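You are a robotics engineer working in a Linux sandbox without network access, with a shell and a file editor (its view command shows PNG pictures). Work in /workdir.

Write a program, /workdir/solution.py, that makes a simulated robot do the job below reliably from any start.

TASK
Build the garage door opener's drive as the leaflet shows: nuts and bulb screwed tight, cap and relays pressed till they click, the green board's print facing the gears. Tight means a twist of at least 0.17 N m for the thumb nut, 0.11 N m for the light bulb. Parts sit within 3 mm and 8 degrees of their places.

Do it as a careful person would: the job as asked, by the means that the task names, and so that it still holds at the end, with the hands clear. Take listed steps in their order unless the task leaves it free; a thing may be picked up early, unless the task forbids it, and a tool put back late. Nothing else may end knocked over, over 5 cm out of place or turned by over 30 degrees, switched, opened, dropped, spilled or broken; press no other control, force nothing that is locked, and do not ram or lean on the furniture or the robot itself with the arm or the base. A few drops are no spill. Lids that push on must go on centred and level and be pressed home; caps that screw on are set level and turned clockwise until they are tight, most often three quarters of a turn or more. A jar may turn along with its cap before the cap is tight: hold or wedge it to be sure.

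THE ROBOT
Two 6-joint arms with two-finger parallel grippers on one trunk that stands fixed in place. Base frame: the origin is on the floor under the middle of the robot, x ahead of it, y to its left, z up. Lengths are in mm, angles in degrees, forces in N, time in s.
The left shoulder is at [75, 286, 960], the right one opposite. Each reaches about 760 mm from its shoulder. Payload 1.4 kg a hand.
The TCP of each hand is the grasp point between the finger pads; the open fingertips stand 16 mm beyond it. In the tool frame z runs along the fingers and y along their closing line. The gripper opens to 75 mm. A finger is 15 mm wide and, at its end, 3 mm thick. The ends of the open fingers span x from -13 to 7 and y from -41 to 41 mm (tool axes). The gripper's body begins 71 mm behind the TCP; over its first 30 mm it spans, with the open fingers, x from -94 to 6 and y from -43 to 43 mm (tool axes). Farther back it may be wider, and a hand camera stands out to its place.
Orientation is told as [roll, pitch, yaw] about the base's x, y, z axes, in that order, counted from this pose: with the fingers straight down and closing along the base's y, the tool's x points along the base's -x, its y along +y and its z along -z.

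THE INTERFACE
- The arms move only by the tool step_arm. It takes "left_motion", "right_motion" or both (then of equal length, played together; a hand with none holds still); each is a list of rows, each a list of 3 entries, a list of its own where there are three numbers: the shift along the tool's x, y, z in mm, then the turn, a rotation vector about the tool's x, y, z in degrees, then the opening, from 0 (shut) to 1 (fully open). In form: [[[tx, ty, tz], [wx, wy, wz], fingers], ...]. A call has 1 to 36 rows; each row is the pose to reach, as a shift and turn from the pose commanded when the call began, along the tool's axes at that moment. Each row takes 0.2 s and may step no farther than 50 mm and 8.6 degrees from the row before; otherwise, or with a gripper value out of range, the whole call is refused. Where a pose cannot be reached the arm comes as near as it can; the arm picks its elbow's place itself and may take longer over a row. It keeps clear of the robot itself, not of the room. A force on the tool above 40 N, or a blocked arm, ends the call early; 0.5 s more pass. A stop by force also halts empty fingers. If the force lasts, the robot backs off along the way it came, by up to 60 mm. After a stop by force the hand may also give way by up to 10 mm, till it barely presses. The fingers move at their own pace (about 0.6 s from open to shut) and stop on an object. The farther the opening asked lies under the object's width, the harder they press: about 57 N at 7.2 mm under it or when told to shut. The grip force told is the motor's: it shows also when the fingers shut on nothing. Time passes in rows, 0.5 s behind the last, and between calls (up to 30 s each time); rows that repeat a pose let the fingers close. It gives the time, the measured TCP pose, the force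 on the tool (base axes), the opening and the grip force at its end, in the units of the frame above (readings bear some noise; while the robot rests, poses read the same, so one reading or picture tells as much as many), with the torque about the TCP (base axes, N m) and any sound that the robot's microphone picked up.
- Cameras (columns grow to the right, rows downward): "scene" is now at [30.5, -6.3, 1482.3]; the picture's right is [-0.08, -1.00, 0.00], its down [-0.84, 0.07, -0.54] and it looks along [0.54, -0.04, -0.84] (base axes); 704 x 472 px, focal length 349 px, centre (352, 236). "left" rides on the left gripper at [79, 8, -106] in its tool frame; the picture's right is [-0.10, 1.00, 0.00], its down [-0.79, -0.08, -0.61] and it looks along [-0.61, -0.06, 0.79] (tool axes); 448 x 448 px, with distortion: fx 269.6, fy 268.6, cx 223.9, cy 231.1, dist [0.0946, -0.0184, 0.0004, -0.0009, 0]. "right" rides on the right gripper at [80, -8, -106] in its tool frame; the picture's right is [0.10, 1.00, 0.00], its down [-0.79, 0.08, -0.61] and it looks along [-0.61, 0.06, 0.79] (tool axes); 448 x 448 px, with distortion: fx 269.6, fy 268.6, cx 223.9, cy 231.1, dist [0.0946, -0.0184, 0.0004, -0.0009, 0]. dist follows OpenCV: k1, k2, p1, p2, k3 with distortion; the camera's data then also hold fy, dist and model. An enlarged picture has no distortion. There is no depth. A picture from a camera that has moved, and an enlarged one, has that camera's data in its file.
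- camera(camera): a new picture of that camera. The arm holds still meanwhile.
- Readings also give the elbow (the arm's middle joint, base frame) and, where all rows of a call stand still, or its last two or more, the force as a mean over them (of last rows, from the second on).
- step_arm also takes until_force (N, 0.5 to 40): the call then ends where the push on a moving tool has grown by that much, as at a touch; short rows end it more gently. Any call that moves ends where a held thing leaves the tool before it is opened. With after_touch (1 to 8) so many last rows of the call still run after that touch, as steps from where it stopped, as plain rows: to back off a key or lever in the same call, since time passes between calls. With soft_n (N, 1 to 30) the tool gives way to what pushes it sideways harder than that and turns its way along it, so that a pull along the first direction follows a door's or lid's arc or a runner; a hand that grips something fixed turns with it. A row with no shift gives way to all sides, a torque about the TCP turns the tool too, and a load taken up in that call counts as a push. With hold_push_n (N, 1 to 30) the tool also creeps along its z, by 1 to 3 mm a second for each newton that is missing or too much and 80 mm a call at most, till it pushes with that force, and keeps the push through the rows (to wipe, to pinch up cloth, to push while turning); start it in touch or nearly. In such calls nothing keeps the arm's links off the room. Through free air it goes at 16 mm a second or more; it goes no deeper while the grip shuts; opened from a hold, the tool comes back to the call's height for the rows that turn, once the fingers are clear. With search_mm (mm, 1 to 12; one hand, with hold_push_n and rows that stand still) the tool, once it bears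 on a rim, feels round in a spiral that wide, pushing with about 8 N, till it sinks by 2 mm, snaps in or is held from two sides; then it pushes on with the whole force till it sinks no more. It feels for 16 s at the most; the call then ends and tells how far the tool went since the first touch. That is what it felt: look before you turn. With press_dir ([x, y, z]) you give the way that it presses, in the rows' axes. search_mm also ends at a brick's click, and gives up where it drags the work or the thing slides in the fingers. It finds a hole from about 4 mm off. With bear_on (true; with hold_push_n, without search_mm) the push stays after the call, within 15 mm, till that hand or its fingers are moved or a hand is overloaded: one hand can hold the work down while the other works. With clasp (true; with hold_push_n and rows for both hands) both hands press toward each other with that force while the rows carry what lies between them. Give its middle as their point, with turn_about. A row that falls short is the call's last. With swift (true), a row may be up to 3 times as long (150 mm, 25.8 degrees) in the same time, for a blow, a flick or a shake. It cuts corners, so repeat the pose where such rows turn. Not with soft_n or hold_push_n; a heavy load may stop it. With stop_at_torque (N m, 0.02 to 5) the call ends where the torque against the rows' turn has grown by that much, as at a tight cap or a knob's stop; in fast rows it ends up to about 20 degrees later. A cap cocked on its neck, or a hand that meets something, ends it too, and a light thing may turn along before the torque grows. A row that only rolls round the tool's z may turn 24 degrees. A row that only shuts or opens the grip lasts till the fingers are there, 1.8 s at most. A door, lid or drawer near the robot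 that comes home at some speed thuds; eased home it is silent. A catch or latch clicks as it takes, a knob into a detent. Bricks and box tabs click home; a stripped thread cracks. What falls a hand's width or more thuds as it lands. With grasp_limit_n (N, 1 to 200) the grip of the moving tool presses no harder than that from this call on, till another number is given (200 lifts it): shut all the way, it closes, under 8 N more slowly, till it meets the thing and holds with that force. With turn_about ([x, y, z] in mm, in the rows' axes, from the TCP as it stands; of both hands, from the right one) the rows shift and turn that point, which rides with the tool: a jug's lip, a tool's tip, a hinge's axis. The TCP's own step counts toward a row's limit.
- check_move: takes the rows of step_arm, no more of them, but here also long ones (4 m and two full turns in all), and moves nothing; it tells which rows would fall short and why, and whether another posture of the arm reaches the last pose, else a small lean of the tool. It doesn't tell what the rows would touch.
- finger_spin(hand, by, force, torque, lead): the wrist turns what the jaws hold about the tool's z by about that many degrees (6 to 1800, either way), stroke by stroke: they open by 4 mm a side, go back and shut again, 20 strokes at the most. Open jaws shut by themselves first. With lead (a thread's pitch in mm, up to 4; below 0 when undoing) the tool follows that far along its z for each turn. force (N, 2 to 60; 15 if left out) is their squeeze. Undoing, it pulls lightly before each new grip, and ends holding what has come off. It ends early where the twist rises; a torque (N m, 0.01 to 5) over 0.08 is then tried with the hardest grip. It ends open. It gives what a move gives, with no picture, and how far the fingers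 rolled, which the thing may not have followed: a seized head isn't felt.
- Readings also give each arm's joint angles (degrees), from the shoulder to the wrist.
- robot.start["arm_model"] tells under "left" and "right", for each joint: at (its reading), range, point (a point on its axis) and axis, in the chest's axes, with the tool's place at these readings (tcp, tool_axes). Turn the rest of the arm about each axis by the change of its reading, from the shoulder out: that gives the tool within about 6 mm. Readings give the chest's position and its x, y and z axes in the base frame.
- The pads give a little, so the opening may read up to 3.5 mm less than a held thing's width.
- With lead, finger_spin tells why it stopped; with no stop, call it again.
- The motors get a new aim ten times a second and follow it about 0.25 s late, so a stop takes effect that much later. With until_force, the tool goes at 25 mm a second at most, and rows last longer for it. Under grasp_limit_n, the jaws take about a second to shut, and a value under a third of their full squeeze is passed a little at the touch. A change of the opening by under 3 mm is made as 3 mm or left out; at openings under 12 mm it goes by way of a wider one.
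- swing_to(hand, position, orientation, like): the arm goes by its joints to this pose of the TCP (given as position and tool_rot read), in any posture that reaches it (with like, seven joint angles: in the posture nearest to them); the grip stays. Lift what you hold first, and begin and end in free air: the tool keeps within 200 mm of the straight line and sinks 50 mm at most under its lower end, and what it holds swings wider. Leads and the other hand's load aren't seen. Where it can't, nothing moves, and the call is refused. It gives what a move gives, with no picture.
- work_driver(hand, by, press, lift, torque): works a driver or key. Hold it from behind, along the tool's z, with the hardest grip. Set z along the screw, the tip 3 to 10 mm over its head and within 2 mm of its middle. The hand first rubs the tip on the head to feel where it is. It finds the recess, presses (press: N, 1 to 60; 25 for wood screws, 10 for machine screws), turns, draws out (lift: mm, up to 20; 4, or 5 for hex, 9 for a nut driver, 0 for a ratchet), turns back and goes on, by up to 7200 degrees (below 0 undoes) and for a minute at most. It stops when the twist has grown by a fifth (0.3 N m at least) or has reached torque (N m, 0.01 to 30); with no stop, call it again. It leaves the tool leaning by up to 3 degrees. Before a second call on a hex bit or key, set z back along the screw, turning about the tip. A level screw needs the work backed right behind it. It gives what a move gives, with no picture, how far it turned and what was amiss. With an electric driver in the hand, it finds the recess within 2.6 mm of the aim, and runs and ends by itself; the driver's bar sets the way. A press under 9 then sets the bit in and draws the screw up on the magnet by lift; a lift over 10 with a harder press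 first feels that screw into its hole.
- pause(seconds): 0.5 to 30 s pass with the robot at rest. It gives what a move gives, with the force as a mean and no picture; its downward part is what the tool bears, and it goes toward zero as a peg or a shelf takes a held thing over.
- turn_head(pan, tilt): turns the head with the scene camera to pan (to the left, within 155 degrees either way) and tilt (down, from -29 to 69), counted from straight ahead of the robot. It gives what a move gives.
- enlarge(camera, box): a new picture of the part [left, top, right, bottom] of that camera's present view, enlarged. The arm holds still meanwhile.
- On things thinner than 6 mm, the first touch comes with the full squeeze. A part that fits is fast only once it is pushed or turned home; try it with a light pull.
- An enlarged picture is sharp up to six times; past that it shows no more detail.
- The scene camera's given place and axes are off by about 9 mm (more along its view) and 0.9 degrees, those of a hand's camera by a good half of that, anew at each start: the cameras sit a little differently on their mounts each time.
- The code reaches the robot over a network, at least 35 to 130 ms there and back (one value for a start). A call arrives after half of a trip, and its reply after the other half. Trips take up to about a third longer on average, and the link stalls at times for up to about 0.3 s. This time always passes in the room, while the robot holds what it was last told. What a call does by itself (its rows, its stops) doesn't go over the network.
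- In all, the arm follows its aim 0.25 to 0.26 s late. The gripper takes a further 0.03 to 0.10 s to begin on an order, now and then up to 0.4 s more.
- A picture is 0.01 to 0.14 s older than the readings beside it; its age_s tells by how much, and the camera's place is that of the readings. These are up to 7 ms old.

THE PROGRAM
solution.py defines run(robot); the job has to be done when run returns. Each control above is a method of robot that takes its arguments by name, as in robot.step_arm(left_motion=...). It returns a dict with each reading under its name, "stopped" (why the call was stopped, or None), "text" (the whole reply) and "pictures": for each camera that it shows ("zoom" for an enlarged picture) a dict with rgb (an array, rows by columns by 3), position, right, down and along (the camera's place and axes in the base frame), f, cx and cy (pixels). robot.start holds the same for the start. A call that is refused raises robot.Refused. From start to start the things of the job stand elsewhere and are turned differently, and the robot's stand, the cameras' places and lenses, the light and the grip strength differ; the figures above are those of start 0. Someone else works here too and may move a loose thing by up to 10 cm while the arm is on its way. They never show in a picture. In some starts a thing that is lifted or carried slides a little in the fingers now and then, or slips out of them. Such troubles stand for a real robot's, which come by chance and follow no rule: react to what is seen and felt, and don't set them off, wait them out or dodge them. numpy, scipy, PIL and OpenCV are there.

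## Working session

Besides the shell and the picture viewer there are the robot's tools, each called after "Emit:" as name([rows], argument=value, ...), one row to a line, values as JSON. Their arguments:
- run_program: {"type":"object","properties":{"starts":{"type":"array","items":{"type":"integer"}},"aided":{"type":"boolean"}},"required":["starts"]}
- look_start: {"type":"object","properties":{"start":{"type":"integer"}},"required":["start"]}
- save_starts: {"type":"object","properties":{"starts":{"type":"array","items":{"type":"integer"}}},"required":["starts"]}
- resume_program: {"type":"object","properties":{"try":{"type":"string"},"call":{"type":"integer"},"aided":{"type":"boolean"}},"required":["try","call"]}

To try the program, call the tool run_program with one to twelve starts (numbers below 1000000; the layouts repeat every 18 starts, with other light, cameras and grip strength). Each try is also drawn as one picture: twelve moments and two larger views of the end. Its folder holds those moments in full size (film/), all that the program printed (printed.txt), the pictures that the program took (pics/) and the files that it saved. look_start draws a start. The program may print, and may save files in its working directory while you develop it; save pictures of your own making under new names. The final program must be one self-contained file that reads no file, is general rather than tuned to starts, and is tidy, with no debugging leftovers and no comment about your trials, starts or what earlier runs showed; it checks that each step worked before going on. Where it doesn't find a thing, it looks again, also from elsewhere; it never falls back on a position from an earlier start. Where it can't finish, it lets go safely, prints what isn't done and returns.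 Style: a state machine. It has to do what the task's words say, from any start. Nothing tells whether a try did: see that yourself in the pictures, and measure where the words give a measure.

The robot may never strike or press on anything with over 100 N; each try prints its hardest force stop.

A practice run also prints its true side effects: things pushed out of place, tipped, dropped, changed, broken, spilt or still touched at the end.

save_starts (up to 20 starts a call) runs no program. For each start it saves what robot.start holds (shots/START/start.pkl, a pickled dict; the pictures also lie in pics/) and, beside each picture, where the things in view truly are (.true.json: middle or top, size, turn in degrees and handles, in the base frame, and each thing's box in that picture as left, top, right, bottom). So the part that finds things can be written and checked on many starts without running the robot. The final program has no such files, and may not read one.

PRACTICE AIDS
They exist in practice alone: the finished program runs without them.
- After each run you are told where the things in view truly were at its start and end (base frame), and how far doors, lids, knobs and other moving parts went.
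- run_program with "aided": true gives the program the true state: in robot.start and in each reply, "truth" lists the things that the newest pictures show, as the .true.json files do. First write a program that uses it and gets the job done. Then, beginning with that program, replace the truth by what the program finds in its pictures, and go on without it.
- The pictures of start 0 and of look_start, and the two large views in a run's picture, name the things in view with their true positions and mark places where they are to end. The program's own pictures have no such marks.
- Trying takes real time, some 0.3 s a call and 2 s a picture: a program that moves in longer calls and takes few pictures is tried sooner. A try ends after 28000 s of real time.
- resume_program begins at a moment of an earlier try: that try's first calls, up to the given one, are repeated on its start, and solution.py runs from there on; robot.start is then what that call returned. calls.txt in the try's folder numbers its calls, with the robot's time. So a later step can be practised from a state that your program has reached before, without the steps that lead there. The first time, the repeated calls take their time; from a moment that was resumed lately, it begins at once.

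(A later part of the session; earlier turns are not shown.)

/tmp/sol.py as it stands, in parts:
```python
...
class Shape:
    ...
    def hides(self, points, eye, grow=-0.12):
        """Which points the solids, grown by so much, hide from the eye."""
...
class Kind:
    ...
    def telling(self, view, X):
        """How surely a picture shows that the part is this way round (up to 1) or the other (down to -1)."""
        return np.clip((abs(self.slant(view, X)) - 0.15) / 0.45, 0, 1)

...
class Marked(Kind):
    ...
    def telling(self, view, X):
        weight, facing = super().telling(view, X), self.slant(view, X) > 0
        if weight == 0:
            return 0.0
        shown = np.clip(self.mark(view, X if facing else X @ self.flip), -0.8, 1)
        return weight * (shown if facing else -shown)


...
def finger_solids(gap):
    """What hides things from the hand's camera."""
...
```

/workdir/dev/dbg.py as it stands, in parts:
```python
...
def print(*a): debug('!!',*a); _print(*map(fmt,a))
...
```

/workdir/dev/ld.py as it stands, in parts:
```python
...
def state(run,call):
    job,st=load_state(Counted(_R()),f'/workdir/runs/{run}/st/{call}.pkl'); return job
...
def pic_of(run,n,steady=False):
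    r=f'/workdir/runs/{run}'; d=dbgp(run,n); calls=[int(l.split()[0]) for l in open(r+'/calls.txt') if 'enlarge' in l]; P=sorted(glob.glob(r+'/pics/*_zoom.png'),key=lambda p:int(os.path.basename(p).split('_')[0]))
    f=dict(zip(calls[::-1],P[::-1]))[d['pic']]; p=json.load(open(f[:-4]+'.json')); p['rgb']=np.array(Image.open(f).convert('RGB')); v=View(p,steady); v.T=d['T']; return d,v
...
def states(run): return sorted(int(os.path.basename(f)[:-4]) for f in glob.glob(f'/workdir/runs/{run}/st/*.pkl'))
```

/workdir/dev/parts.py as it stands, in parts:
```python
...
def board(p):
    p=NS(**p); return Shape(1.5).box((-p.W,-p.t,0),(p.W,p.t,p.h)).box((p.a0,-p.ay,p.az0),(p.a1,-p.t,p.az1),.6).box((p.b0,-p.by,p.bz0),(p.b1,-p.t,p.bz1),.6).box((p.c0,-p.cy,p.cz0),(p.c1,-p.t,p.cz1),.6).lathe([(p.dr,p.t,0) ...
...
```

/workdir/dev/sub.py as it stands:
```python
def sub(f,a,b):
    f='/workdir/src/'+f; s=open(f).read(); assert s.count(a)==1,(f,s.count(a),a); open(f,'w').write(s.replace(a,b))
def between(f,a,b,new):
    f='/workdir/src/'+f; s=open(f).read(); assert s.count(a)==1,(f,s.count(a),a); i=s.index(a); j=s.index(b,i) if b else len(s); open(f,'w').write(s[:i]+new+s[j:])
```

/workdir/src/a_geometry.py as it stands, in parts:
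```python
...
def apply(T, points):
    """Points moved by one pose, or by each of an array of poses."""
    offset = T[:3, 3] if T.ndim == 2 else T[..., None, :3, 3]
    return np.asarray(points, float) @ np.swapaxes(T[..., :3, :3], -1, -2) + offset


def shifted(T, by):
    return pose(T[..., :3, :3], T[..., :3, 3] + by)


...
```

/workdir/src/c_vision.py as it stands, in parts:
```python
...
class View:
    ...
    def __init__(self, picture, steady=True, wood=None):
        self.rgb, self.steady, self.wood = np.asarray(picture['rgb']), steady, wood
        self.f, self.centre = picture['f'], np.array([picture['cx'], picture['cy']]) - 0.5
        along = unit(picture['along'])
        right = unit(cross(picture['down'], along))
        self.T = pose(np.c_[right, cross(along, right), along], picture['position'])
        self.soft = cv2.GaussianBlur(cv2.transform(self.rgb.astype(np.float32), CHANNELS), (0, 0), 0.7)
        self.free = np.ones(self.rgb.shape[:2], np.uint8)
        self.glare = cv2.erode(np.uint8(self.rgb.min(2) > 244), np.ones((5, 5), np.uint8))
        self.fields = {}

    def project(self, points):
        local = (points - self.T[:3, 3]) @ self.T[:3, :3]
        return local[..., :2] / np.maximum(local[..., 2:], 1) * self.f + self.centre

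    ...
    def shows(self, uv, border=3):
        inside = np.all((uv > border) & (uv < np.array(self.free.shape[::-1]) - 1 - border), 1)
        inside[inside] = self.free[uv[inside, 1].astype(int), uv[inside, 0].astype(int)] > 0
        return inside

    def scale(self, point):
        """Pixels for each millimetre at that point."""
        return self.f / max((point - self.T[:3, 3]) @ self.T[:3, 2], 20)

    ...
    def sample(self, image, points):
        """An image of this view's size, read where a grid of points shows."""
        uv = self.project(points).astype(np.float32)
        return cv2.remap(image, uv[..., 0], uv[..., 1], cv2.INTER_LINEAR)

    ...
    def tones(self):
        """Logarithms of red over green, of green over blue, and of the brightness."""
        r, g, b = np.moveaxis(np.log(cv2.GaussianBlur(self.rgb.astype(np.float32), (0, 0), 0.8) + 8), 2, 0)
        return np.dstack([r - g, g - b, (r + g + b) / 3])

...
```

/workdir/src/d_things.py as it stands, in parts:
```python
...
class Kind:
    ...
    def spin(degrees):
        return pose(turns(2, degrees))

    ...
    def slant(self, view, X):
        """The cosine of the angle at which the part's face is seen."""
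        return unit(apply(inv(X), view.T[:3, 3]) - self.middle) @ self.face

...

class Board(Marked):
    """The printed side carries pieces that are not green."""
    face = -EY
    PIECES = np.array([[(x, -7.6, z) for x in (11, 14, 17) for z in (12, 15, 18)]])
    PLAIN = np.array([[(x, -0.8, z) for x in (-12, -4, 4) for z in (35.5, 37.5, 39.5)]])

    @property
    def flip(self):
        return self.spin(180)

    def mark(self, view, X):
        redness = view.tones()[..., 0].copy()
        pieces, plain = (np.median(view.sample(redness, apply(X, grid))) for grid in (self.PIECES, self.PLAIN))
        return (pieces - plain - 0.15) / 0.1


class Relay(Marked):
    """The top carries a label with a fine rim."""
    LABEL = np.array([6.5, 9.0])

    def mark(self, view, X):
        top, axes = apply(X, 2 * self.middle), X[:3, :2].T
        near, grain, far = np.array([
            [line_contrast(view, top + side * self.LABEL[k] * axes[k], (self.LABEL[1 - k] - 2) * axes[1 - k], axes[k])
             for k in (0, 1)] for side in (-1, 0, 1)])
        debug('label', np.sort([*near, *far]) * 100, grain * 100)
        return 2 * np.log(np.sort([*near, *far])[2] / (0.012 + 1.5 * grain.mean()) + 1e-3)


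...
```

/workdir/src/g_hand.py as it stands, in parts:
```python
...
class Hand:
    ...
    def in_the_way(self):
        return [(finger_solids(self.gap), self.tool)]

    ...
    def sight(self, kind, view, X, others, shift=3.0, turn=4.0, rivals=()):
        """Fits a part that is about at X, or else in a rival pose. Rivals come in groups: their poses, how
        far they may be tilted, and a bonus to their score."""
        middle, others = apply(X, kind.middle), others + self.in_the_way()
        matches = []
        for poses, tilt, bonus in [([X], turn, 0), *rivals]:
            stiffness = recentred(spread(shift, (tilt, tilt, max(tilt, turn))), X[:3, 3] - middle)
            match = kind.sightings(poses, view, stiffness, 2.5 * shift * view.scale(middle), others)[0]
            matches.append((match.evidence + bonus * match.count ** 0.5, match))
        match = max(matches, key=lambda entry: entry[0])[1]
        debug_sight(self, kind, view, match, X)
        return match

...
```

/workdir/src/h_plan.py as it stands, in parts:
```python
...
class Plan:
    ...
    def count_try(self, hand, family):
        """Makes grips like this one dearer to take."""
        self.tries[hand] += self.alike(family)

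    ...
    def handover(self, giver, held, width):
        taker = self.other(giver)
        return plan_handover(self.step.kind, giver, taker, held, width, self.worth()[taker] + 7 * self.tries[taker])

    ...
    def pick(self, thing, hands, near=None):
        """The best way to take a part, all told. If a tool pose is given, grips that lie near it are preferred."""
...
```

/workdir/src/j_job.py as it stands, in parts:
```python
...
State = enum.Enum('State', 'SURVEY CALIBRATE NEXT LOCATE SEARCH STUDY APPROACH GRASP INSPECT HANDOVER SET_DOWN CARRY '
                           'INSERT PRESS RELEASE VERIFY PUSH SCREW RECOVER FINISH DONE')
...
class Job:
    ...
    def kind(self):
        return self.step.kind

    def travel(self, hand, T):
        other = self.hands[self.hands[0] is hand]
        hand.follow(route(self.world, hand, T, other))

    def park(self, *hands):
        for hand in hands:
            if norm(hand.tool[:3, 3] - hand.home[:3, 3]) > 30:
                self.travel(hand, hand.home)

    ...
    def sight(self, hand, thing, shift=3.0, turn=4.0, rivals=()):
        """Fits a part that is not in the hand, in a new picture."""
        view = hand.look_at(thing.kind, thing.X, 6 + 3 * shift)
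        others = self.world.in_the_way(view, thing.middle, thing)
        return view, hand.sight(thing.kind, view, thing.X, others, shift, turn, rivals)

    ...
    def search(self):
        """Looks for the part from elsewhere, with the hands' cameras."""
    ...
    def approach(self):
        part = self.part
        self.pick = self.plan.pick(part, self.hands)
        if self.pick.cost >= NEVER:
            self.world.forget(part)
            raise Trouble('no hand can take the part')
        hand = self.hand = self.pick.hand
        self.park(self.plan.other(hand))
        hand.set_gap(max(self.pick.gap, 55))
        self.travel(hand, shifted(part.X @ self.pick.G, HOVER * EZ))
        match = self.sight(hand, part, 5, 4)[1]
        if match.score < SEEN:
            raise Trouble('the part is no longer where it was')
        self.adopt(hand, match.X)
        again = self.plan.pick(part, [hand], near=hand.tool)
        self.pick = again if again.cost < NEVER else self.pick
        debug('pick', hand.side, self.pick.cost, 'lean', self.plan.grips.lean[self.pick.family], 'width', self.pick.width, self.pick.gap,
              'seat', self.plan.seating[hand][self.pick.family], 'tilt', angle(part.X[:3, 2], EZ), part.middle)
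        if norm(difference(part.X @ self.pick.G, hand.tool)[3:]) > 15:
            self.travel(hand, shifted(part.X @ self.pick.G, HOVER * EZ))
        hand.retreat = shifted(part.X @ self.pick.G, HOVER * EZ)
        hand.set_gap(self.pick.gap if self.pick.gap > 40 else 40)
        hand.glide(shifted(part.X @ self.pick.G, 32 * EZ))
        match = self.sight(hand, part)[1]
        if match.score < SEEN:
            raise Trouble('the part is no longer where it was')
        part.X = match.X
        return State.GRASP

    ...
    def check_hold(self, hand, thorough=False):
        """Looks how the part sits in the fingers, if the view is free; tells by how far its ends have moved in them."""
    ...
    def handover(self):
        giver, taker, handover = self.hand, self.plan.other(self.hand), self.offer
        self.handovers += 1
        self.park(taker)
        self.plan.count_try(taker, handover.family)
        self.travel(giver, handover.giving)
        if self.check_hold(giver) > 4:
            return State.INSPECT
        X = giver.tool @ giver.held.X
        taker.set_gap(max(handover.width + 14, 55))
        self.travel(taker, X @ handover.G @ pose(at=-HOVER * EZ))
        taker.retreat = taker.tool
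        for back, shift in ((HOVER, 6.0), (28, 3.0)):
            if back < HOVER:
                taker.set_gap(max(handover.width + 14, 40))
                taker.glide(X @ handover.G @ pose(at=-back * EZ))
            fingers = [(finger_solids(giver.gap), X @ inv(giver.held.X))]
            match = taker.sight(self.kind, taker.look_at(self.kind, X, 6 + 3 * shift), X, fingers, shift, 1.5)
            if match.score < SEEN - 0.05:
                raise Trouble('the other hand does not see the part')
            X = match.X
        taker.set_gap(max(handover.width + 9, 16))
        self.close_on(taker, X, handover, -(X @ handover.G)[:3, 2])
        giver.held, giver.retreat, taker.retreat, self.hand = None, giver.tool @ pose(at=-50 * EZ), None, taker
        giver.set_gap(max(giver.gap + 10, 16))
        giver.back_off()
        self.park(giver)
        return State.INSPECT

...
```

View /tmp/m.png

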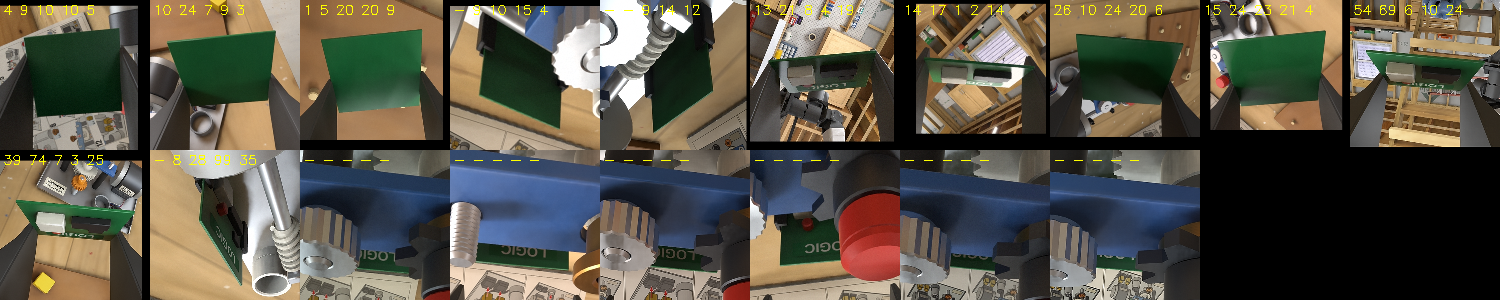

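```bash
cd /workdir/dev; export OMP_NUM_THREADS=1; python - <<'E'
import pickle,numpy as np
np.set_printoptions(precision=2,suppress=True,linewidth=200)
rows,ims=pickle.load(open('/tmp/board.pkl','rb'))
med=np.array([np.nanmedian(r[4]) if np.isfinite(r[4]).any() else np.nan for r in rows]); sl=np.array([r[3] for r in rows])
print(np.histogram(med[(sl>.2)&np.isfinite(med)],np.arange(-.2,1.3,.1)))
for k in np.argsort(med):
    if sl[k]>.2 and (.09<med[k]<.42 or np.isnan(med[k])): print(rows[k][:3],round(sl[k],2),rows[k][4])
E
```

```text
(array([ 0,  0, 57,  3,  4,  3,  4, 24, 95, 16,  1,  2,  1,  1]), array([-0.2, -0.1,  0. ,  0.1,  0.2,  0.3,  0.4,  0.5,  0.6,  0.7,  0.8,  0.9,  1. ,  1.1,  1.2]))
('021_start36', 227, 'HANDOVER') 0.96 [0.04 0.09 0.1  0.1  0.05]
('023_start54', 204, 'INSPECT') 0.76 [0.1  0.24 0.07 0.09 0.03]
('022_start46', 184, 'INSPECT') 0.88 [0.01 0.05 0.2  0.2  0.09]
('023_start64', 197, 'STUDY') 0.67 [ nan 0.09 0.1  0.15 0.04]
('023_start64', 194, 'VERIFY') 0.55 [ nan  nan 0.09 0.14 0.12]
('022_start52', 186, 'INSPECT') 0.38 [0.13 0.21 0.08 0.04 0.19]
('023_start64', 174, 'INSPECT') 0.25 [0.14 0.17 0.01 0.02 0.14]
('023_start68', 219, 'HANDOVER') 0.72 [0.26 0.1  0.24 0.2  0.06]
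('023_start54', 205, 'HANDOVER') 0.76 [0.15 0.24 0.23 0.21 0.04]
('022_start63', 178, 'HANDOVER') 0.34 [0.54 0.69 0.06 0.1  0.24]
('022_start63', 177, 'INSPECT') 0.34 [0.39 0.74 0.07 0.03 0.25]
('023_start61', 213, 'VERIFY') 0.3 [ nan 0.08 0.28 0.99 0.35]
('023_start64', 175, 'STUDY') 0.65 [0.25 0.28 0.41 1.46 0.38]
('023_start68', 193, 'STUDY') 0.74 [0.32 0.22 0.41 1.42 0.39]
('022_start47', 208, 'VERIFY') 0.41 [0.01 0.1  0.41 1.08 0.47]
('022_start47', 206, 'VERIFY') 0.97 [nan nan nan nan nan]
('021_start42', 190, 'VERIFY') 0.87 [nan nan nan nan nan]
('022_start51', 213, 'VERIFY') 0.95 [nan nan nan nan nan]
('022_start53', 173, 'VERIFY') 0.77 [nan nan nan nan nan]
('021_start39', 146, 'VERIFY') 0.97 [nan nan nan nan nan]
('023_start57', 152, 'VERIFY') 0.97 [nan nan nan nan nan]
```

```bash
cd /workdir/dev; export OMP_NUM_THREADS=1; python - <<'E'
import pickle,numpy as np
np.set_printoptions(precision=2,suppress=True,linewidth=200)
rows,ims=pickle.load(open('/tmp/board.pkl','rb'))
med=np.array([np.nanmean(r[4]) if np.isfinite(r[4]).any() else np.nan for r in rows]); sl=np.array([r[3] for r in rows])
print(np.histogram(med[(sl>.2)&np.isfinite(med)],np.arange(0,1,.05)))
for k in np.argsort(med):
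    if sl[k]>.15 and (.12<med[k]<.45): print(rows[k][:3],round(sl[k],2),round(med[k],2),rows[k][4])
E
grep -n "telling\|\.mark(" ../src/*.py
```

```text
(array([23, 28,  9,  2,  0,  1,  1,  0,  2,  0,  1,  9,  7, 11, 35, 25, 21, 28,  4]), array([0.  , 0.05, 0.1 , 0.15, 0.2 , 0.25, 0.3 , 0.35, 0.4 , 0.45, 0.5 , 0.55, 0.6 , 0.65, 0.7 , 0.75, 0.8 , 0.85, 0.9 , 0.95]))
('022_start50', 180, 'INSPECT') 0.66 0.13 [0.38 0.08 0.05 0.09 0.05]
('022_start50', 179, 'HANDOVER') 0.66 0.13 [0.38 0.08 0.06 0.09 0.04]
('022_start52', 186, 'INSPECT') 0.38 0.13 [0.13 0.21 0.08 0.04 0.19]
('022_start50', 178, 'INSPECT') 0.71 0.14 [0.34 0.23 0.04 0.04 0.04]
('023_start68', 219, 'HANDOVER') 0.72 0.17 [0.26 0.1  0.24 0.2  0.06]
('023_start54', 205, 'HANDOVER') 0.76 0.17 [0.15 0.24 0.23 0.21 0.04]
('022_start63', 177, 'INSPECT') 0.34 0.29 [0.39 0.74 0.07 0.03 0.25]
('022_start63', 178, 'HANDOVER') 0.34 0.33 [0.54 0.69 0.06 0.1  0.24]
('022_start47', 208, 'VERIFY') 0.41 0.41 [0.01 0.1  0.41 1.08 0.47]
('023_start61', 213, 'VERIFY') 0.3 0.43 [ nan 0.08 0.28 0.99 0.35]
../src/d_things.py:113:    def telling(self, view, X):
../src/d_things.py:134:    def telling(self, view, X):
../src/d_things.py:135:        weight, facing = super().telling(view, X), self.slant(view, X) > 0
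../src/d_things.py:138:        shown = np.clip(self.mark(view, X if facing else X @ self.flip), -0.8, 1)
../src/j_job.py:83:        conviction = self.conviction * agreement + kind.telling(view, X)
```

```bash
cd /workdir/dev; export OMP_NUM_THREADS=1; python - <<'E'
from sub import *
between('d_things.py','class Board(Marked):','class Relay(Marked):','''class Board(Marked):
    """The printed side carries pieces that are not green: each has a middle, half a width and half a height."""
    face = -EY
    PIECES = [((14, -7.6, 14.3), 7, 7), ((-8, -3.5, 14), 11, 5), ((-14, -2.5, 28), 5, 3.5),
              ((12.8, -4.4, 28.6), 3.6, 3.6), ((0, -0.8, 46), 15, 3.5)]
    PATCH = np.array([(x, 0, z) for x in np.linspace(-1, 1, 15) for z in np.linspace(-1, 1, 15)])

    @property
    def flip(self):
        return self.spin(180)

    def mark(self, view, X):
        redness, contrasts = view.tones()[..., 0].copy(), []
        for (x, y, z), wide, high in self.PIECES:
            top = apply(X, (x, y, z) + 0.6 * self.PATCH * (wide, 0, high))
            around = apply(X, (x, -0.8, z) + self.PATCH * (wide + 3, 0, high + 3))
            if view.sees(top):
                contrasts.append(np.percentile(view.sample(redness, top[None]), 80)
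                                 - np.percentile(view.sample(redness, around[None]), 25))
        shown = (np.mean(contrasts) - 0.27) / 0.1 if contrasts else 0.0
        return shown if self.slant(view, X) > 0.5 else max(shown, 0.0)


''')
sub('c_vision.py','''        self.fields = {}
''','''        self.fields, self.obstacles = {}, []
''')
sub('c_vision.py','''    def scale(self, point):''','''    def sees(self, points):
        """Whether all these points are in the picture and clear of its known obstacles."""
        hidden = (shape.hides(apply(inv(X), points), apply(inv(X), self.T[:3, 3]), 1.5) for shape, X in self.obstacles)
        return self.shows(self.project(points)).all() and not any(map(np.any, hidden))

    def scale(self, point):''')
sub('g_hand.py','''        middle, others = apply(X, kind.middle), others + self.in_the_way()
        matches = []
''','''        middle, matches, view.obstacles = apply(X, kind.middle), [], others + self.in_the_way()
''')
sub('g_hand.py','''2.5 * shift * view.scale(middle), others)[0]''','''2.5 * shift * view.scale(middle), view.obstacles)[0]''')
sub('j_job.py','''        self.handovers += 1
        self.park(taker)
        self.plan.count_try(taker, handover.family)
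        self.travel(giver, handover.giving)
        if self.check_hold(giver) > 4:
            return State.INSPECT
''','''        self.park(taker)
        self.plan.count_try(taker, handover.family)
        self.travel(giver, handover.giving)
        if self.check_hold(giver) > 6:
            return State.INSPECT
        self.handovers += 1
''')
E
sed -n 1,400p ../src/h_plan.py; grep -n "class Board" -B3 -A28 ../src/d_things.py | head -50
```

```text
# ---------------------------------------------------------------------------------------------
# Planning: which hand takes a part how, whether it must change hands, and the ways between
# ---------------------------------------------------------------------------------------------
NEVER = 1e3
HOVER = 65.0          # over a part before it is taken
ABOVE_ENTRY = 22.0    # over the place where a part enters its seat
ROOMY = 20.0          # the clearance wanted on the way
HANDOVER_COST = 12.0


def slack_cost(slack):
    return np.where(slack < 2.5, NEVER, np.maximum(0, 16 - slack) ** 2 / 18)


def clearance_cost(clearance, least=-2.0):
    return np.where(clearance < least, NEVER, np.maximum(0, 8 - clearance) ** 2 / 8 + 20 * np.maximum(0, 1 - clearance))


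def load_spheres(kind, X):
    """Small spheres on the skin of a part whose pose in the hand is X."""
    points = apply(X, kind.skin[::3])
    return np.c_[points, np.ones(len(points))]


class Grips:
    """All the ways to hold a kind of part. G holds the tool's poses in the part's frame, by family and spin.
    A family that comes at the part askew has a square one as its parent, and a move by which the part squares
    itself in the fingers."""
    SKEWS = [(0, 0), (0, -16), (0, 16), (-16, 0), (16, 0)]
    ON_GLOBE = [(0, tilt) for tilt in (0, -12, 12, -24, 24, -36, 36)]

    def __init__(self, kind):
        families = []
        for (azimuth, width, at, cost), lean in itertools.product(kind.grips, [*range(-170, 181, 10), 35, 45]):
            globe, parent = kind is BULB and width > 40, len(families)
            for twist, tilt in self.ON_GLOBE if globe else self.SKEWS[:3 if kind.round else 5 if width > 15 else 1]:
                R = turns(2, azimuth + twist) @ turns(0, tilt) @ aim(0, lean)
                G = pose(R, at * EZ if np.isscalar(at) else at) @ pose(at=-GRIP_POINT)
                askew = bool(twist or tilt) and not globe
                spheres = hand_spheres(width + 3 + 6 * askew)
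                if (kind.shape.distance(apply(G, spheres[:, :3])) - spheres[:, 3]).min() > 0.2:
                    squaring = inv(families[parent][0] if askew else G) @ G
                    families.append((G, width + 4 * askew, cost + 10 * askew + abs(tilt) / 15, lean, parent, squaring))
                elif len(families) == parent:
                    break
        G, self.width, self.cost, self.lean, self.parent, self.squaring = map(np.array, zip(*families))
        self.G, self.square = kind.spins @ G[:, None], self.parent == np.arange(len(G))

    def spheres(self):
        """The half open hand in the part's frame, for each square family and spin: centres and radii."""
        hands = np.array([hand_spheres(width + 7, margin=22) for width in self.width[self.square]])
        return np.array([apply(G, hand[:, :3]) for G, hand in zip(self.G[self.square], hands)]), hands[:, None, :, 3]

    def takeover(self, held, width):
        """By family and spin, the cost of gripping the part beside a hand that has it already."""
        mine, (centres, radii), costs = hand_spheres(width + 3), self.spheres, np.full(self.G.shape[:2], NEVER)
        gaps = (scipy.spatial.distance.cdist(apply(held, mine[:, :3]), centres.reshape(-1, 3)) - mine[:, 3:]).min(0)
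        costs[self.square] = clearance_cost((gaps.reshape(centres.shape[:3]) - radii).min(2) - 2, -1.0)
        return costs

    def takeovers(self):
        """All takeovers from one square family to another: both families, the cost, and how the second tool stands
        to the first."""
        parents = np.flatnonzero(self.square)
        costs = np.array([self.takeover(self.G[k, 0], self.width[k]) for k in parents])
        row, second, spin = some = np.nonzero(costs < NEVER)
        return parents[row], second, costs[some], inv(self.G[parents[row], 0]) @ self.G[second, spin]


grips_of = functools.lru_cache(None)(Grips)


def pose_costs(world, hand, poses, spheres, lifts, skip=None):
    """What it costs to bring the tool down to each pose from so much higher up."""
    flat = poses.reshape(-1, 4, 4)
    cost = np.zeros(len(flat))
    for lift in {0, max(lifts)}:
        live = cost < NEVER
        cost[live] = np.maximum(cost[live], slack_cost(hand.linkage.slack(hand.joints(shifted(flat[live], lift * EZ)))))
    clearance = np.full(len(flat), 99.0)
    for lift in lifts:
        live = (cost < NEVER) & (clearance > -2)
        if live.any():
            here = world.clearance(shifted(flat[live], lift * EZ), spheres, skip, 8)
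            clearance[live] = np.minimum(clearance[live], here)
    return (cost + clearance_cost(clearance)).reshape(poses.shape[:-2])


def seating(world, hand, step, G, width):
    """For tool poses in the part's frame: the cost of seating the part so, and how short it is let go. The fingers
    may come nearer to things at the end than on the way down."""
    poses, spheres = (world.seat(step) @ G).reshape(-1, 4, 4), hand_spheres(width + 6, width, margin=5)
    heights = np.array([0, 2, 4, 6, 8, 10, 12, 20, 32, step.entry + ABOVE_ENTRY])
    shorts = heights[:1 if step.click else 5]
    reach = slack_cost(np.min([hand.linkage.slack(hand.joints(shifted(poses, h * EZ))) for h in heights[[0, -1]]], 0))
    room = np.full((len(heights), len(poses)), 99.0)
    for k in np.roll(np.arange(len(heights)), 1 - len(shorts)):
        live = (reach < NEVER) & (room[len(shorts) - 1:].min(0) > -2)
        if live.any():
            room[k, live] = world.clearance(shifted(poses[live], heights[k] * EZ), spheres, enough=8)
    room = np.minimum.accumulate(room[::-1])[::-1]
    costs = clearance_cost(room[:len(shorts)]) + 8 * np.maximum(0, 3 - room[2:len(shorts) + 2]) + 1.2 * shorts[:, None]
    lean, lever = angle(G[..., :3, 2], -EZ), norm((G @ np.r_[GRIP_POINT, 1])[..., :2])
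    unsteady = (lean / 35) ** 2 + (G[..., 2, 0] > 0.1) + 8 * (width < 5) + 2.5 * np.maximum(0, lever - 24)
    return (reach + costs.min(0)).reshape(lean.shape) + unsteady, shorts[costs.argmin(0)].reshape(lean.shape)


def family_costs(world, hand, step):
    """For each family of grips, the least cost of seating the part with it. A grip that would barely do is dear,
    since no grip comes out just as planned."""
    grips = grips_of(step.kind)
    costs = np.full(len(grips.G), NEVER)
    for width in set(grips.width):
        some = (grips.width == width) & (abs(grips.lean) <= 80) & grips.square
        if some.any():
            costs[some] = seating(world, hand, step, grips.G[some], width)[0].min(1)
    return (costs + np.clip(1.5 * (costs - 15), 0, 30))[grips.parent] + grips.cost


MEETINGS = np.array([pose(aim(bearing, lean, roll), (x, y, 990)) @ pose(at=-GRIP_POINT)
                     for x, y in ((400, 0), (470, 0), (380, 90), (380, -90))
                     for bearing in range(-120, 121, 20) for lean in range(-10, 111, 20)
                     for roll in range(-100, 101, 20)])
Handover = collections.namedtuple('Handover', 'cost giving family G width')


def slack_from(hand, poses, back):
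    """The least slack of an arm at each pose, and so far back from it along the tool."""
    slack = hand.linkage.slack(hand.joints(poses))
    live = slack > 3
    slack[live] = np.minimum(slack[live], hand.linkage.slack(hand.joints(poses[live] @ pose(at=-back * EZ))))
    return slack


def meetings_of(giver):
    """The poses in which a hand can offer a part, and their costs."""
    slack = slack_from(giver, MEETINGS, 50)
    return MEETINGS[slack > 6], slack_cost(slack[slack > 6])


def crossings(grips, giver, taker):
    """For each two families, the least cost of a takeover from the first to the second that both arms can make."""
    first, second, costs, across = grips.takeovers
    least = np.full((len(grips.G),) * 2, NEVER)
    meetings, giving = meetings_of(giver)
    for meeting in np.random.default_rng(0).permutation(meetings[giving < 3])[:150]:
        some = np.flatnonzero(costs < least[first, second] - 2)
        some = some[slack_from(taker, meeting @ across[some], HOVER) > 10]
        np.minimum.at(least, (first[some], second[some]), costs[some])
    return least[grips.parent]


def plan_handover(kind, giver, taker, held, width, worth):
    """Where the giver, whose pose in the part's frame is held, offers the part, and how the taker grips it.
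    The worth of each family of grips is what it costs the taker to go on with it."""
    grips, best = grips_of(kind), Handover(NEVER, *[None] * 4)
    meetings, giving = meetings_of(giver)
    options = grips.takeover(held, width) + worth[:, None]
    for family, spin in zip(*np.unravel_index(np.argsort(options, None)[:150], options.shape)):
        cost, G = options[family, spin], grips.G[family, spin]
        if cost >= best.cost:
            break
        taking = meetings @ inv(held) @ G
        upward = taking[:, 2, 2] + meetings[:, 2, 2] + 1
        costs = cost + giving + slack_cost(slack_from(taker, taking, HOVER) - 3) + upward
        if costs.min() < best.cost:
            best = Handover(costs.min(), meetings[np.argmin(costs)], family, G, grips.width[family])
    return best


Pick = collections.namedtuple('Pick', 'cost hand family G width gap')
NO_PICK = Pick(NEVER, *[None] * 5)


class Plan:
    """What each hand can do toward one step."""

    def __init__(self, world, hands, step):
        self.world, self.hands, self.step, self.grips = world, hands, step, grips_of(step.kind)
        self.seating = {hand: family_costs(world, hand, step) for hand in hands}
        self.tries = {hand: np.zeros(len(self.grips.G)) for hand in hands}

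    def other(self, hand):
        return self.hands[self.hands[0] is hand]

    def alike(self, family):
        grips = self.grips
        return (abs(grips.lean - grips.lean[family]) < 15) & (grips.width == grips.width[family])

    def count_try(self, hand, family):
        """Makes grips like this one dearer to take."""
        self.tries[hand] += self.alike(family)

    def disappoint(self, hand, family):
        """Takes in that a grip which promised to seat the part does not."""
        if self.seating[hand][family] < NEVER:
            self.seating[hand] += 25 * self.alike(self.grips.parent[family])[self.grips.parent]

    def crossings(self):
        return {hand: crossings(self.grips, hand, self.other(hand)) for hand in self.hands}

    def worth(self):
        """By hand and family, the cost of getting the part seated, changing hands as often as need be."""
        worth = self.seating
        for _ in range(6):
            onward = {hand: (self.crossings[hand] + worth[self.other(hand)]).min(1) for hand in self.hands}
            worth = {hand: np.minimum(self.seating[hand], self.grips.cost + HANDOVER_COST + onward[hand])
                     for hand in self.hands}
        return worth

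    def handover(self, giver, held, width):
        taker = self.other(giver)
        return plan_handover(self.step.kind, giver, taker, held, width, self.worth()[taker] + 7 * self.tries[taker])

    def picks(self, hand, thing, near):
        """For each family, the best way for this hand to take the part; where room is short, with the fingers
        opened less, or less far down."""
        grips, best = self.grips, {}
        for width, (room, back, cost) in itertools.product(set(grips.width), ((14, 0, 0), (8, 0, 1.5), (6, 3, 6))):
            families, gap = np.flatnonzero(grips.width == width), min(max(width + room, 16), FULLY_OPEN)
            G = grips.G[families] @ pose(at=-back * EZ)
            poses = thing.X @ G
            costs = pose_costs(self.world, hand, poses, hand_spheres(gap), (0, 25, HOVER), thing) + cost
            costs += (angle(poses[..., :3, 2], -EZ) / 45) ** 2 + 4 * self.tries[hand][families, None]
            costs += 0 if near is None else norm(difference(poses, near)[..., 3:]) / 15
            for family, row, ways in zip(families, costs, G):
                if row.min() < best.get(family, NO_PICK).cost:
                    best[family] = Pick(row.min(), hand, family, ways[np.argmin(row)], width, gap)
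        return list(best.values())

    def pick(self, thing, hands, near=None):
        """The best way to take a part, all told. If a tool pose is given, grips that lie near it are preferred."""
        options = [option for hand in hands for option in self.picks(hand, thing, near)]
        direct = [option._replace(cost=option.cost + self.seating[option.hand][option.family]) for option in options]
        best = min(direct + [NO_PICK], key=lambda option: option.cost)
        if best.cost > HANDOVER_COST + 6:
            worth = self.worth()
            for option in sorted(options, key=lambda option: option.cost + worth[option.hand][option.family])[:10]:
                cost = option.cost + self.grips.cost[option.family] + HANDOVER_COST
                if cost < best.cost:
                    cost += self.handover(option.hand, option.G, option.width).cost
                    best = min(best, option._replace(cost=cost), key=lambda option: option.cost)
        return best


def viewpoint(world, hand, thing, earlier):
    """The cost and the tool's pose of a close look at a part's side and face, unlike the earlier views."""
    kind, middle = thing.kind, thing.middle
    outward, size = heading(middle - hand.linkage.base), max(kind.height, kind.width)
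    turn, lean, far = np.array(list(itertools.product(range(-90, 91, 15), range(0, 61, 10), (0, 30, 70)))).T
    poses = pose(aim(outward + turn, lean), middle) @ pose(at=-np.outer(45 + size / 2 + far, EZ) - 42 * EX)
    eyes = (poses @ hand.mount)[:, :3, 3]
    costs = pose_costs(world, hand, poses, hand_spheres(FULLY_OPEN) + (0, 0, 0, 8), (0, 20)) + far / 25 + abs(turn) / 90
    costs += 25 * (abs(unit(eyes - middle) @ thing.X[:3, :3] @ kind.face) - 0.7) ** 2
    for view in earlier:
        costs += np.maximum(0, 40 - angle(eyes - middle, view.T[:3, 3] - middle)) / 3
    skin, others = apply(thing.X, kind.skin[::4]), world.things(thing)
    others = [(other.shape, inv(other.X)) for other in others if other.distance(middle[None], 0)[0] < 120]
    best = np.argsort(costs)[:60]
    for k in best:
        hidden = [shape.hides(apply(back, skin), apply(back, eyes[k]), -1.0) for shape, back in others]
        costs[k] += 12 * np.any(hidden, 0).mean()
    k = best[np.argmin(costs[best])]
    return costs[k], poses[k]


def lookouts(world, hands):
    """Hands with tool poses from which their cameras overlook the trays and the chassis, from several sides."""
    lean, far = np.array(list(itertools.product(range(0, 51, 10), (190, 160, 130)))).T
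    spheres = hand_spheres(FULLY_OPEN) + (0, 0, 0, ROOMY)
    for turns_tried, hand in itertools.product(((-45, 45), (0,)), hands):
        for thing, turn in itertools.product((world.trays[hand.side], world.chassis), turns_tried):
            R = aim(heading(thing.middle - hand.linkage.base) + turn, lean)
            poses = pose(R, thing.X[:3, 3]) @ pose(at=np.outer(far, (0.33, 0, -0.94)) - 50 * EX)
            costs = pose_costs(world, hand, poses, spheres, (0,)) + lean / 10 - far / 30
            if costs.min() < NEVER / 2:
                yield hand, poses[np.argmin(costs)]


def resting_place(world, hand):
    """The tool's pose that puts the held part down on a free spot of a tray, as steadily as can be."""
    kind = hand.held.kind
    grid = [(x, y, TRAY_TOP) for x in range(-75, 76, 25) for y in range(-75, 76, 25)]
    spots = np.concatenate([apply(tray.X, grid) for tray in world.trays.values()])
    rings = [np.c_[radius * AROUND + 6 * EZ, np.zeros(8)] for radius in range(5, 66, 10)]
    room = np.cumprod([world.clearance(pose(at=spots), ring) > 5 for ring in rings], 0).sum(0)
    crowding = 3 * np.maximum(0, max(kind.width, kind.height) / 20 + 3 - room)
    crowding += abs(norm(spots - hand.linkage.base) - 480) / 30
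    R = aim(*np.array(list(itertools.product(range(-90, 91, 30), range(-30, 81, 5), range(-45, 46, 15)))).T)
    X = pose(R) @ hand.held.X
    ups = np.concatenate([(rest @ kind.spins[:, :3, :3])[:, 2] for rest in kind.rests])
    unsteady = np.arccos(np.minimum((X[:, 2, :3] @ ups.T).max(1), 1)) / DEG / 2 + 2 * (R[:, 2, 2] - X[:, 2, 2])
    foot = np.c_[apply(X, kind.middle[None])[:, 0, :2], apply(X, kind.skin)[..., 2].min(1)]
    best = np.argsort(crowding)[:4]
    poses = pose(R, spots[best, None] - foot)
    costs = pose_costs(world, hand, poses, hand_spheres(hand.gap + 10), (1, HOVER)) + unsteady + crowding[best, None]
    if costs.min() >= NEVER:
        raise Trouble('there is no place to put the part down')
    return poses.reshape(-1, 4, 4)[np.argmin(costs)]


Stroke = collections.namedtuple('Stroke', 'cost hand G width gap angles')


def plan_stroke(world, hands, step):
    """The hand and grip with which a part can be turned farthest, and the part's angles through a stroke. Where
    room is short, the fingers open less and come nearer to things."""
    grips, best = grips_of(step.kind), Stroke(NEVER, *[None] * 5)
    width, pitch = grips.width[0], 360 / len(step.kind.spins)
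    families = np.flatnonzero(grips.square & (grips.width == width) & (grips.cost < 2) & (abs(grips.lean) <= 60))
    poses = shifted(world.seat(step), EZ) @ grips.G[families]
    for hand, (room, most, extra) in itertools.product(hands, ((10, 4, 0), (8, 6, 2.5), (6, 12, 5), (6, 50, 8))):
        free = pose_costs(world, hand, poses, hand_spheres(width + room + 1), (0, step.rest + ABOVE_ENTRY)) < most
        for family, row in zip(families, free):
            for first in np.flatnonzero(row & ~np.roll(row, 1)):
                count = min(np.argmin(np.roll(row, -first)), 10)
                cost = grips.cost[family] + abs(grips.lean[family]) / 12 + extra - count + 4 * (count < 4)
                if count > 2 and cost < best.cost:
                    angles = pitch * (first + np.linspace(count - 1, 0, 2 * count))
                    best = Stroke(cost, hand, grips.G[family, 0], width, width + room, angles)
    if best.cost >= NEVER:
        raise Trouble('no hand can turn the part')
    return best


def plan_push(world, hands, part):
    """The hand and the tool's pose that have the shut fingers' tips on top of a part."""
    R = aim(*np.array(list(itertools.product(range(-90, 91, 15), range(0, 41, 5)))).T)
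    poses = pose(R, part.middle + part.kind.middle) @ pose(at=-FINGERTIP)
    spheres = hand_spheres(0, margin=10)
    costs = [pose_costs(world, hand, poses, spheres, (0, ABOVE_ENTRY), part) for hand in hands] + 20 * R[:, 2, 2]
    side, best = np.unravel_index(np.argmin(costs), costs.shape)
    if costs[side, best] > NEVER / 2:
        raise Trouble('no hand can press the part')
    return hands[side], poses[best]


def route(world, hand, T, bystander):
    """Postures that take the hand, and what it holds, up, across and down to a pose, clear of everything."""
    spheres = np.r_[hand.spheres(), load_spheres(hand.held.kind, hand.held.X)] if hand.held else hand.spheres()
    theirs = bystander.spheres()

    def room(path):
        poses = hand.calibration.tool(path)
        points = apply(poses, spheres[:, :3]).reshape(-1, 3)
        gaps = (scipy.spatial.distance.cdist(points, apply(bystander.tool, theirs[:, :3])) - theirs[:, 3]).min(1)
        gaps -= np.tile(spheres[:, 3], len(poses))
        return min(world.clearance(poses, spheres, enough=ROOMY).min(), gaps.min(), ROOMY)

    def climbs(end):
        """Ways up from one end, leaning out where the arm is short. One is roomy if it is no tighter than that end."""
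        inward, foot = unit((hand.linkage.base - end[:3, 3]) * (1, 1, 0)), hand.joints(end[None])
        yield 0, ROOMY, foot
        for rise in (20, 45, 90, 150):
            top = shifted(end, np.clip(world.table + 120 + rise - end[2, 3], rise / 5, rise) * EZ)
            tops = np.array([nudged(top, k * np.r_[7 * inward, 2.5 * cross(EZ, inward)]) for k in range(18)])
            path = hand.line(tops[np.argmax(hand.linkage.slack(hand.joints(tops)) > 0)], end)
            if hand.linkage.slack(path[-1]) > 0 and np.isfinite(path).all():
                yield rise, ROOMY if room(path) > room(foot) - 2 else room(path), np.r_[foot, path]

    if not np.isfinite(hand.joints(T)).all():
        raise Trouble(f'the {hand.side} arm cannot reach that far')
    best, best_room = None, 4.0
    for up, down in sorted(itertools.product(climbs(hand.tool), climbs(T)), key=lambda ways: ways[0][0] + ways[1][0]):
        if min(up[1], down[1]) > best_room:
            across = np.linspace(up[2][-1], down[2][-1], 60)
            least = min(up[1], down[1], room(across))
            if least > best_room:
                best, best_room = np.r_[up[2], across, down[2][::-1]], least
    if best is None:
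        raise Trouble(f'the {hand.side} hand finds no free way')
    return best
140-        return weight * (shown if facing else -shown)
141-
142-
143:class Board(Marked):
144-    """The printed side carries pieces that are not green: each has a middle, half a width and half a height."""
145-    face = -EY
146-    PIECES = [((14, -7.6, 14.3), 7, 7), ((-8, -3.5, 14), 11, 5), ((-14, -2.5, 28), 5, 3.5),
147-              ((12.8, -4.4, 28.6), 3.6, 3.6), ((0, -0.8, 46), 15, 3.5)]
148-    PATCH = np.array([(x, 0, z) for x in np.linspace(-1, 1, 15) for z in np.linspace(-1, 1, 15)])
149-
150-    @property
151-    def flip(self):
152-        return self.spin(180)
153-
154-    def mark(self, view, X):
155-        redness, contrasts = view.tones()[..., 0].copy(), []
156-        for (x, y, z), wide, high in self.PIECES:
157-            top = apply(X, (x, y, z) + 0.6 * self.PATCH * (wide, 0, high))
158-            around = apply(X, (x, -0.8, z) + self.PATCH * (wide + 3, 0, high + 3))
159-            if view.sees(top):
160-                contrasts.append(np.percentile(view.sample(redness, top[None]), 80)
161-                                 - np.percentile(view.sample(redness, around[None]), 25))
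162-        shown = (np.mean(contrasts) - 0.27) / 0.1 if contrasts else 0.0
163-        return shown if self.slant(view, X) > 0.5 else max(shown, 0.0)
164-
165-
166-class Relay(Marked):
167-    """The top carries a label with a fine rim."""
168-    LABEL = np.array([6.5, 9.0])
169-
170-    def mark(self, view, X):
171-        top, axes = apply(X, 2 * self.middle), X[:3, :2].T
```

```bash
cd /workdir/dev; export OMP_NUM_THREADS=1; python - <<'E'
from sub import *
sub('j_job.py','''        self.travel(hand, shifted(part.X @ self.pick.G, HOVER * EZ))
        match = self.sight(hand, part, 5, 4)[1]
''','''        try:
            self.travel(hand, shifted(part.X @ self.pick.G, HOVER * EZ))
        except Trouble:
            self.plan.count_try(hand, self.pick.family)
            raise
        match = self.sight(hand, part, 5, 4)[1]
''')
E
cat > /tmp/b.py <<'E'
from ld import *
import re
out=[]
for r in ['023_start64','023_start68','023_start54','022_start63']:
    L=open(f'/workdir/runs/{r}/log.txt').read().split('\n'); on=False; job=None
    for i,l in enumerate(L):
        if re.match('[A-Z_]+ ',l):
            on=l.split()[1]=='board'; st=l.split()[0]
            if on and job is None:
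                c0=int(l.split('call=')[1].split()[0]); job=state(r,min(states(r),key=lambda c:abs(c-c0)))
        m=re.search(r'#(\d+) sight . ([\d.]+) (\d+)',l)
        if on and m and ('mark' in L[i+1] or st=='VERIFY'):
            d,v=pic_of(r,int(m[1])); X=d['X']
            w=job.world; b=[t for t in w.loose if t.kind is BOARD]
            v.obstacles=w.in_the_way(v,apply(X,BOARD.middle),b[0] if b else None)+[(finger_solids(d['gap']),d['tool'])]
            out.append(f'{r} {m[1]} {st} slant {BOARD.slant(v,X):.2f} telling {BOARD.telling(v,X):.2f}')
print('\n'.join(out))
E
PYTHONPATH=$PYTHONPATH:. python /tmp/b.py | grep -v mark; python build.py /tmp/clean.py; wc /tmp/clean.py; awk 'length>120' /tmp/clean.py; python -m pyflakes /tmp/clean.py 2>&1 | head; cat opts.py; cat /workdir/solution.py
```

```text
023_start64 149 STUDY slant 0.69 telling 1.00
023_start64 152 INSPECT slant 0.93 telling 1.00
023_start64 153 HANDOVER slant 0.93 telling 1.00
023_start64 156 INSPECT slant -0.84 telling 0.80
023_start64 157 HANDOVER slant -0.85 telling 0.80
023_start64 174 INSPECT slant 0.25 telling 0.00
023_start64 175 STUDY slant 0.65 telling 1.00
023_start64 178 INSPECT slant 0.81 telling 1.00
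023_start64 179 HANDOVER slant 0.80 telling 1.00
023_start64 180 INSPECT slant -0.81 telling -1.00
023_start64 181 HANDOVER slant -0.81 telling -1.00
023_start64 184 INSPECT slant 0.90 telling -0.80
023_start64 188 CARRY slant 0.90 telling -0.80
023_start64 192 VERIFY slant 0.81 telling -0.80
023_start64 194 VERIFY slant 0.55 telling -0.72
023_start64 196 VERIFY slant 0.55 telling -0.72
023_start64 197 STUDY slant -0.67 telling 0.80
023_start64 202 INSPECT slant -0.90 telling 0.80
023_start64 203 HANDOVER slant -0.91 telling 0.80
023_start64 206 INSPECT slant -0.65 telling 0.80
023_start64 207 HANDOVER slant -0.65 telling 0.80
023_start64 210 INSPECT slant 0.90 telling 1.00
023_start64 213 CARRY slant 0.90 telling 1.00
023_start64 217 VERIFY slant 0.79 telling 1.00
023_start68 167 STUDY slant 0.71 telling 1.00
023_start68 170 INSPECT slant 0.87 telling 1.00
023_start68 171 HANDOVER slant 0.87 telling 1.00
023_start68 174 INSPECT slant -0.67 telling 0.80
023_start68 175 HANDOVER slant -0.65 telling 0.80
023_start68 193 STUDY slant 0.74 telling 1.00
023_start68 196 INSPECT slant 0.77 telling 1.00
023_start68 197 HANDOVER slant 0.76 telling 1.00
023_start68 198 INSPECT slant -0.78 telling -1.00
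023_start68 199 HANDOVER slant -0.78 telling -1.00
023_start68 202 INSPECT slant 0.89 telling -0.80
023_start68 205 CARRY slant 0.89 telling -0.80
023_start68 206 INSPECT slant -0.89 telling 0.80
023_start68 207 HANDOVER slant -0.89 telling 0.80
023_start68 210 INSPECT slant 0.64 telling 1.00
023_start68 211 HANDOVER slant 0.63 telling 1.00
023_start68 218 INSPECT slant -0.72 telling 0.80
023_start68 219 HANDOVER slant -0.72 telling 0.80
023_start68 229 VERIFY slant -0.10 telling 0.00
023_start54 197 STUDY slant 0.68 telling 1.00
023_start54 200 INSPECT slant 0.87 telling 1.00
023_start54 201 HANDOVER slant 0.87 telling 1.00
023_start54 204 INSPECT slant -0.76 telling 0.80
023_start54 205 HANDOVER slant -0.76 telling 0.80
023_start54 215 VERIFY slant -0.11 telling 0.00
022_start63 166 STUDY slant 0.66 telling 1.00
022_start63 169 INSPECT slant 0.72 telling 1.00
022_start63 170 HANDOVER slant 0.72 telling 1.00
022_start63 173 INSPECT slant -0.84 telling 0.80
022_start63 174 HANDOVER slant -0.85 telling 0.80
022_start63 177 INSPECT slant 0.34 telling 0.10
022_start63 178 HANDOVER slant 0.34 telling 0.24
022_start63 188 VERIFY slant 0.01 telling 0.00
2679 lines; over 120: 0 max 120
  2678  16885 137927 /tmp/clean.py
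python3.13: No module named pyflakes
def OPTS(s): return dict(only=None,limit=12000,troubles=10)
import sys,os,glob
sys.path.insert(0,'/workdir/dev')
from prog import *
def run(robot):
    s=int(os.getcwd().split('start')[-1].split('_')[0]); resume=None; only=None
    if robot.start['clock']>1:
        for d in sorted(glob.glob(f'/workdir/runs/*_start{s}')):
            if not os.path.exists(d+'/calls.txt'): continue
            for l in open(d+'/calls.txt'):
                w=l.split()
                if len(w)>2 and w[0].isdigit() and abs(float(w[1])-robot.start['clock'])<.06 and os.path.exists(f'{d}/st/{w[0]}.pkl') and not resume: resume=f'{d}/st/{w[0]}.pkl'
        print('resume',resume); assert resume
    exec(open('/workdir/dev/opts.py').read(),globals())
    dev_run(robot,resume=resume,**OPTS(s))
```

```bash
cd /workdir/runs; du -sh 021_start36 022_start46 023_start54; du -sh 021_start36/*; rm -rf 021_*/pics 022_*/pics 021_*/dbg; df -h /workdir | tail -1
```

```text
1.4G	021_start36
1.2G	022_start46
1.2G	023_start54
36K	021_start36/calls.txt
24M	021_start36/dbg
3.2M	021_start36/film
1.5M	021_start36/film.png
56K	021_start36/log.txt
147M	021_start36/pics
4.0K	021_start36/printed.txt
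4.0K	021_start36/solution.py
1.2G	021_start36/st
/dev/vda        252G   58G   24G  72% /
```

```bash
cd /workdir/runs; du -sh --total 0{08,09,1,20,21,22,23}*/st 2>/dev/null | awk '{print $1,$2}' | tr '\n' ';' | cut -c1-1500; ls -la 023_start54/st | head -5; rm -rf 021_*/st; df -h /workdir | tail -1
```

```text
582M 012_start109/st;1.7G 012_start116/st;940M 012_start13/st;771M 012_start3/st;333M 013_start0/st;396M 013_start109/st;305M 013_start116/st;419M 013_start13/st;405M 013_start3/st;433M 013_start4/st;986M 014_start18/st;948M 014_start19/st;962M 014_start20/st;1.1G 014_start24/st;935M 014_start27/st;1.1G 014_start28/st;876M 014_start30/st;1006M 014_start33/st;869M 017_start21/st;948M 017_start22/st;973M 017_start23/st;633M 017_start25/st;1011M 017_start26/st;1.1G 017_start29/st;948M 017_start31/st;1010M 017_start32/st;907M 017_start34/st;948M 017_start35/st;347M 020_start22/st;290M 020_start29/st;319M 020_start31/st;319M 020_start35/st;1.2G 021_start36/st;982M 021_start38/st;890M 021_start39/st;919M 021_start40/st;890M 021_start41/st;747M 021_start42/st;1.1G 021_start43/st;876M 021_start44/st;487M 021_start45/st;1.1G 022_start46/st;919M 022_start47/st;834M 022_start48/st;933M 022_start49/st;990M 022_start50/st;919M 022_start51/st;996M 022_start52/st;968M 022_start53/st;962M 022_start55/st;936M 022_start63/st;1.1G 023_start54/st;876M 023_start56/st;905M 023_start57/st;971M 023_start58/st;910M 023_start59/st;819M 023_start60/st;1.2G 023_start61/st;910M 023_start62/st;1.2G 023_start64/st;833M 023_start66/st;1.1G 023_start68/st;925M 023_start81/st;53G total;
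total 1116136
drwxr-xr-x 2 agent agent     4096 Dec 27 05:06 .
drwxr-xr-x 6 agent agent     4096 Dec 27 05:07 ..
-rw-r--r-- 1 agent agent 14980679 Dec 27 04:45 1002.pkl
-rw-r--r-- 1 agent agent 14982002 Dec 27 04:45 1022.pkl
/dev/vda        252G   51G   32G  62% /
```

```bash
cd /workdir/runs; rm -rf 012_*/st 013_*/st 020_*/st 022_*/st; df -h /workdir | tail -1
```

```text
/dev/vda        252G   34G   48G  42% /
```

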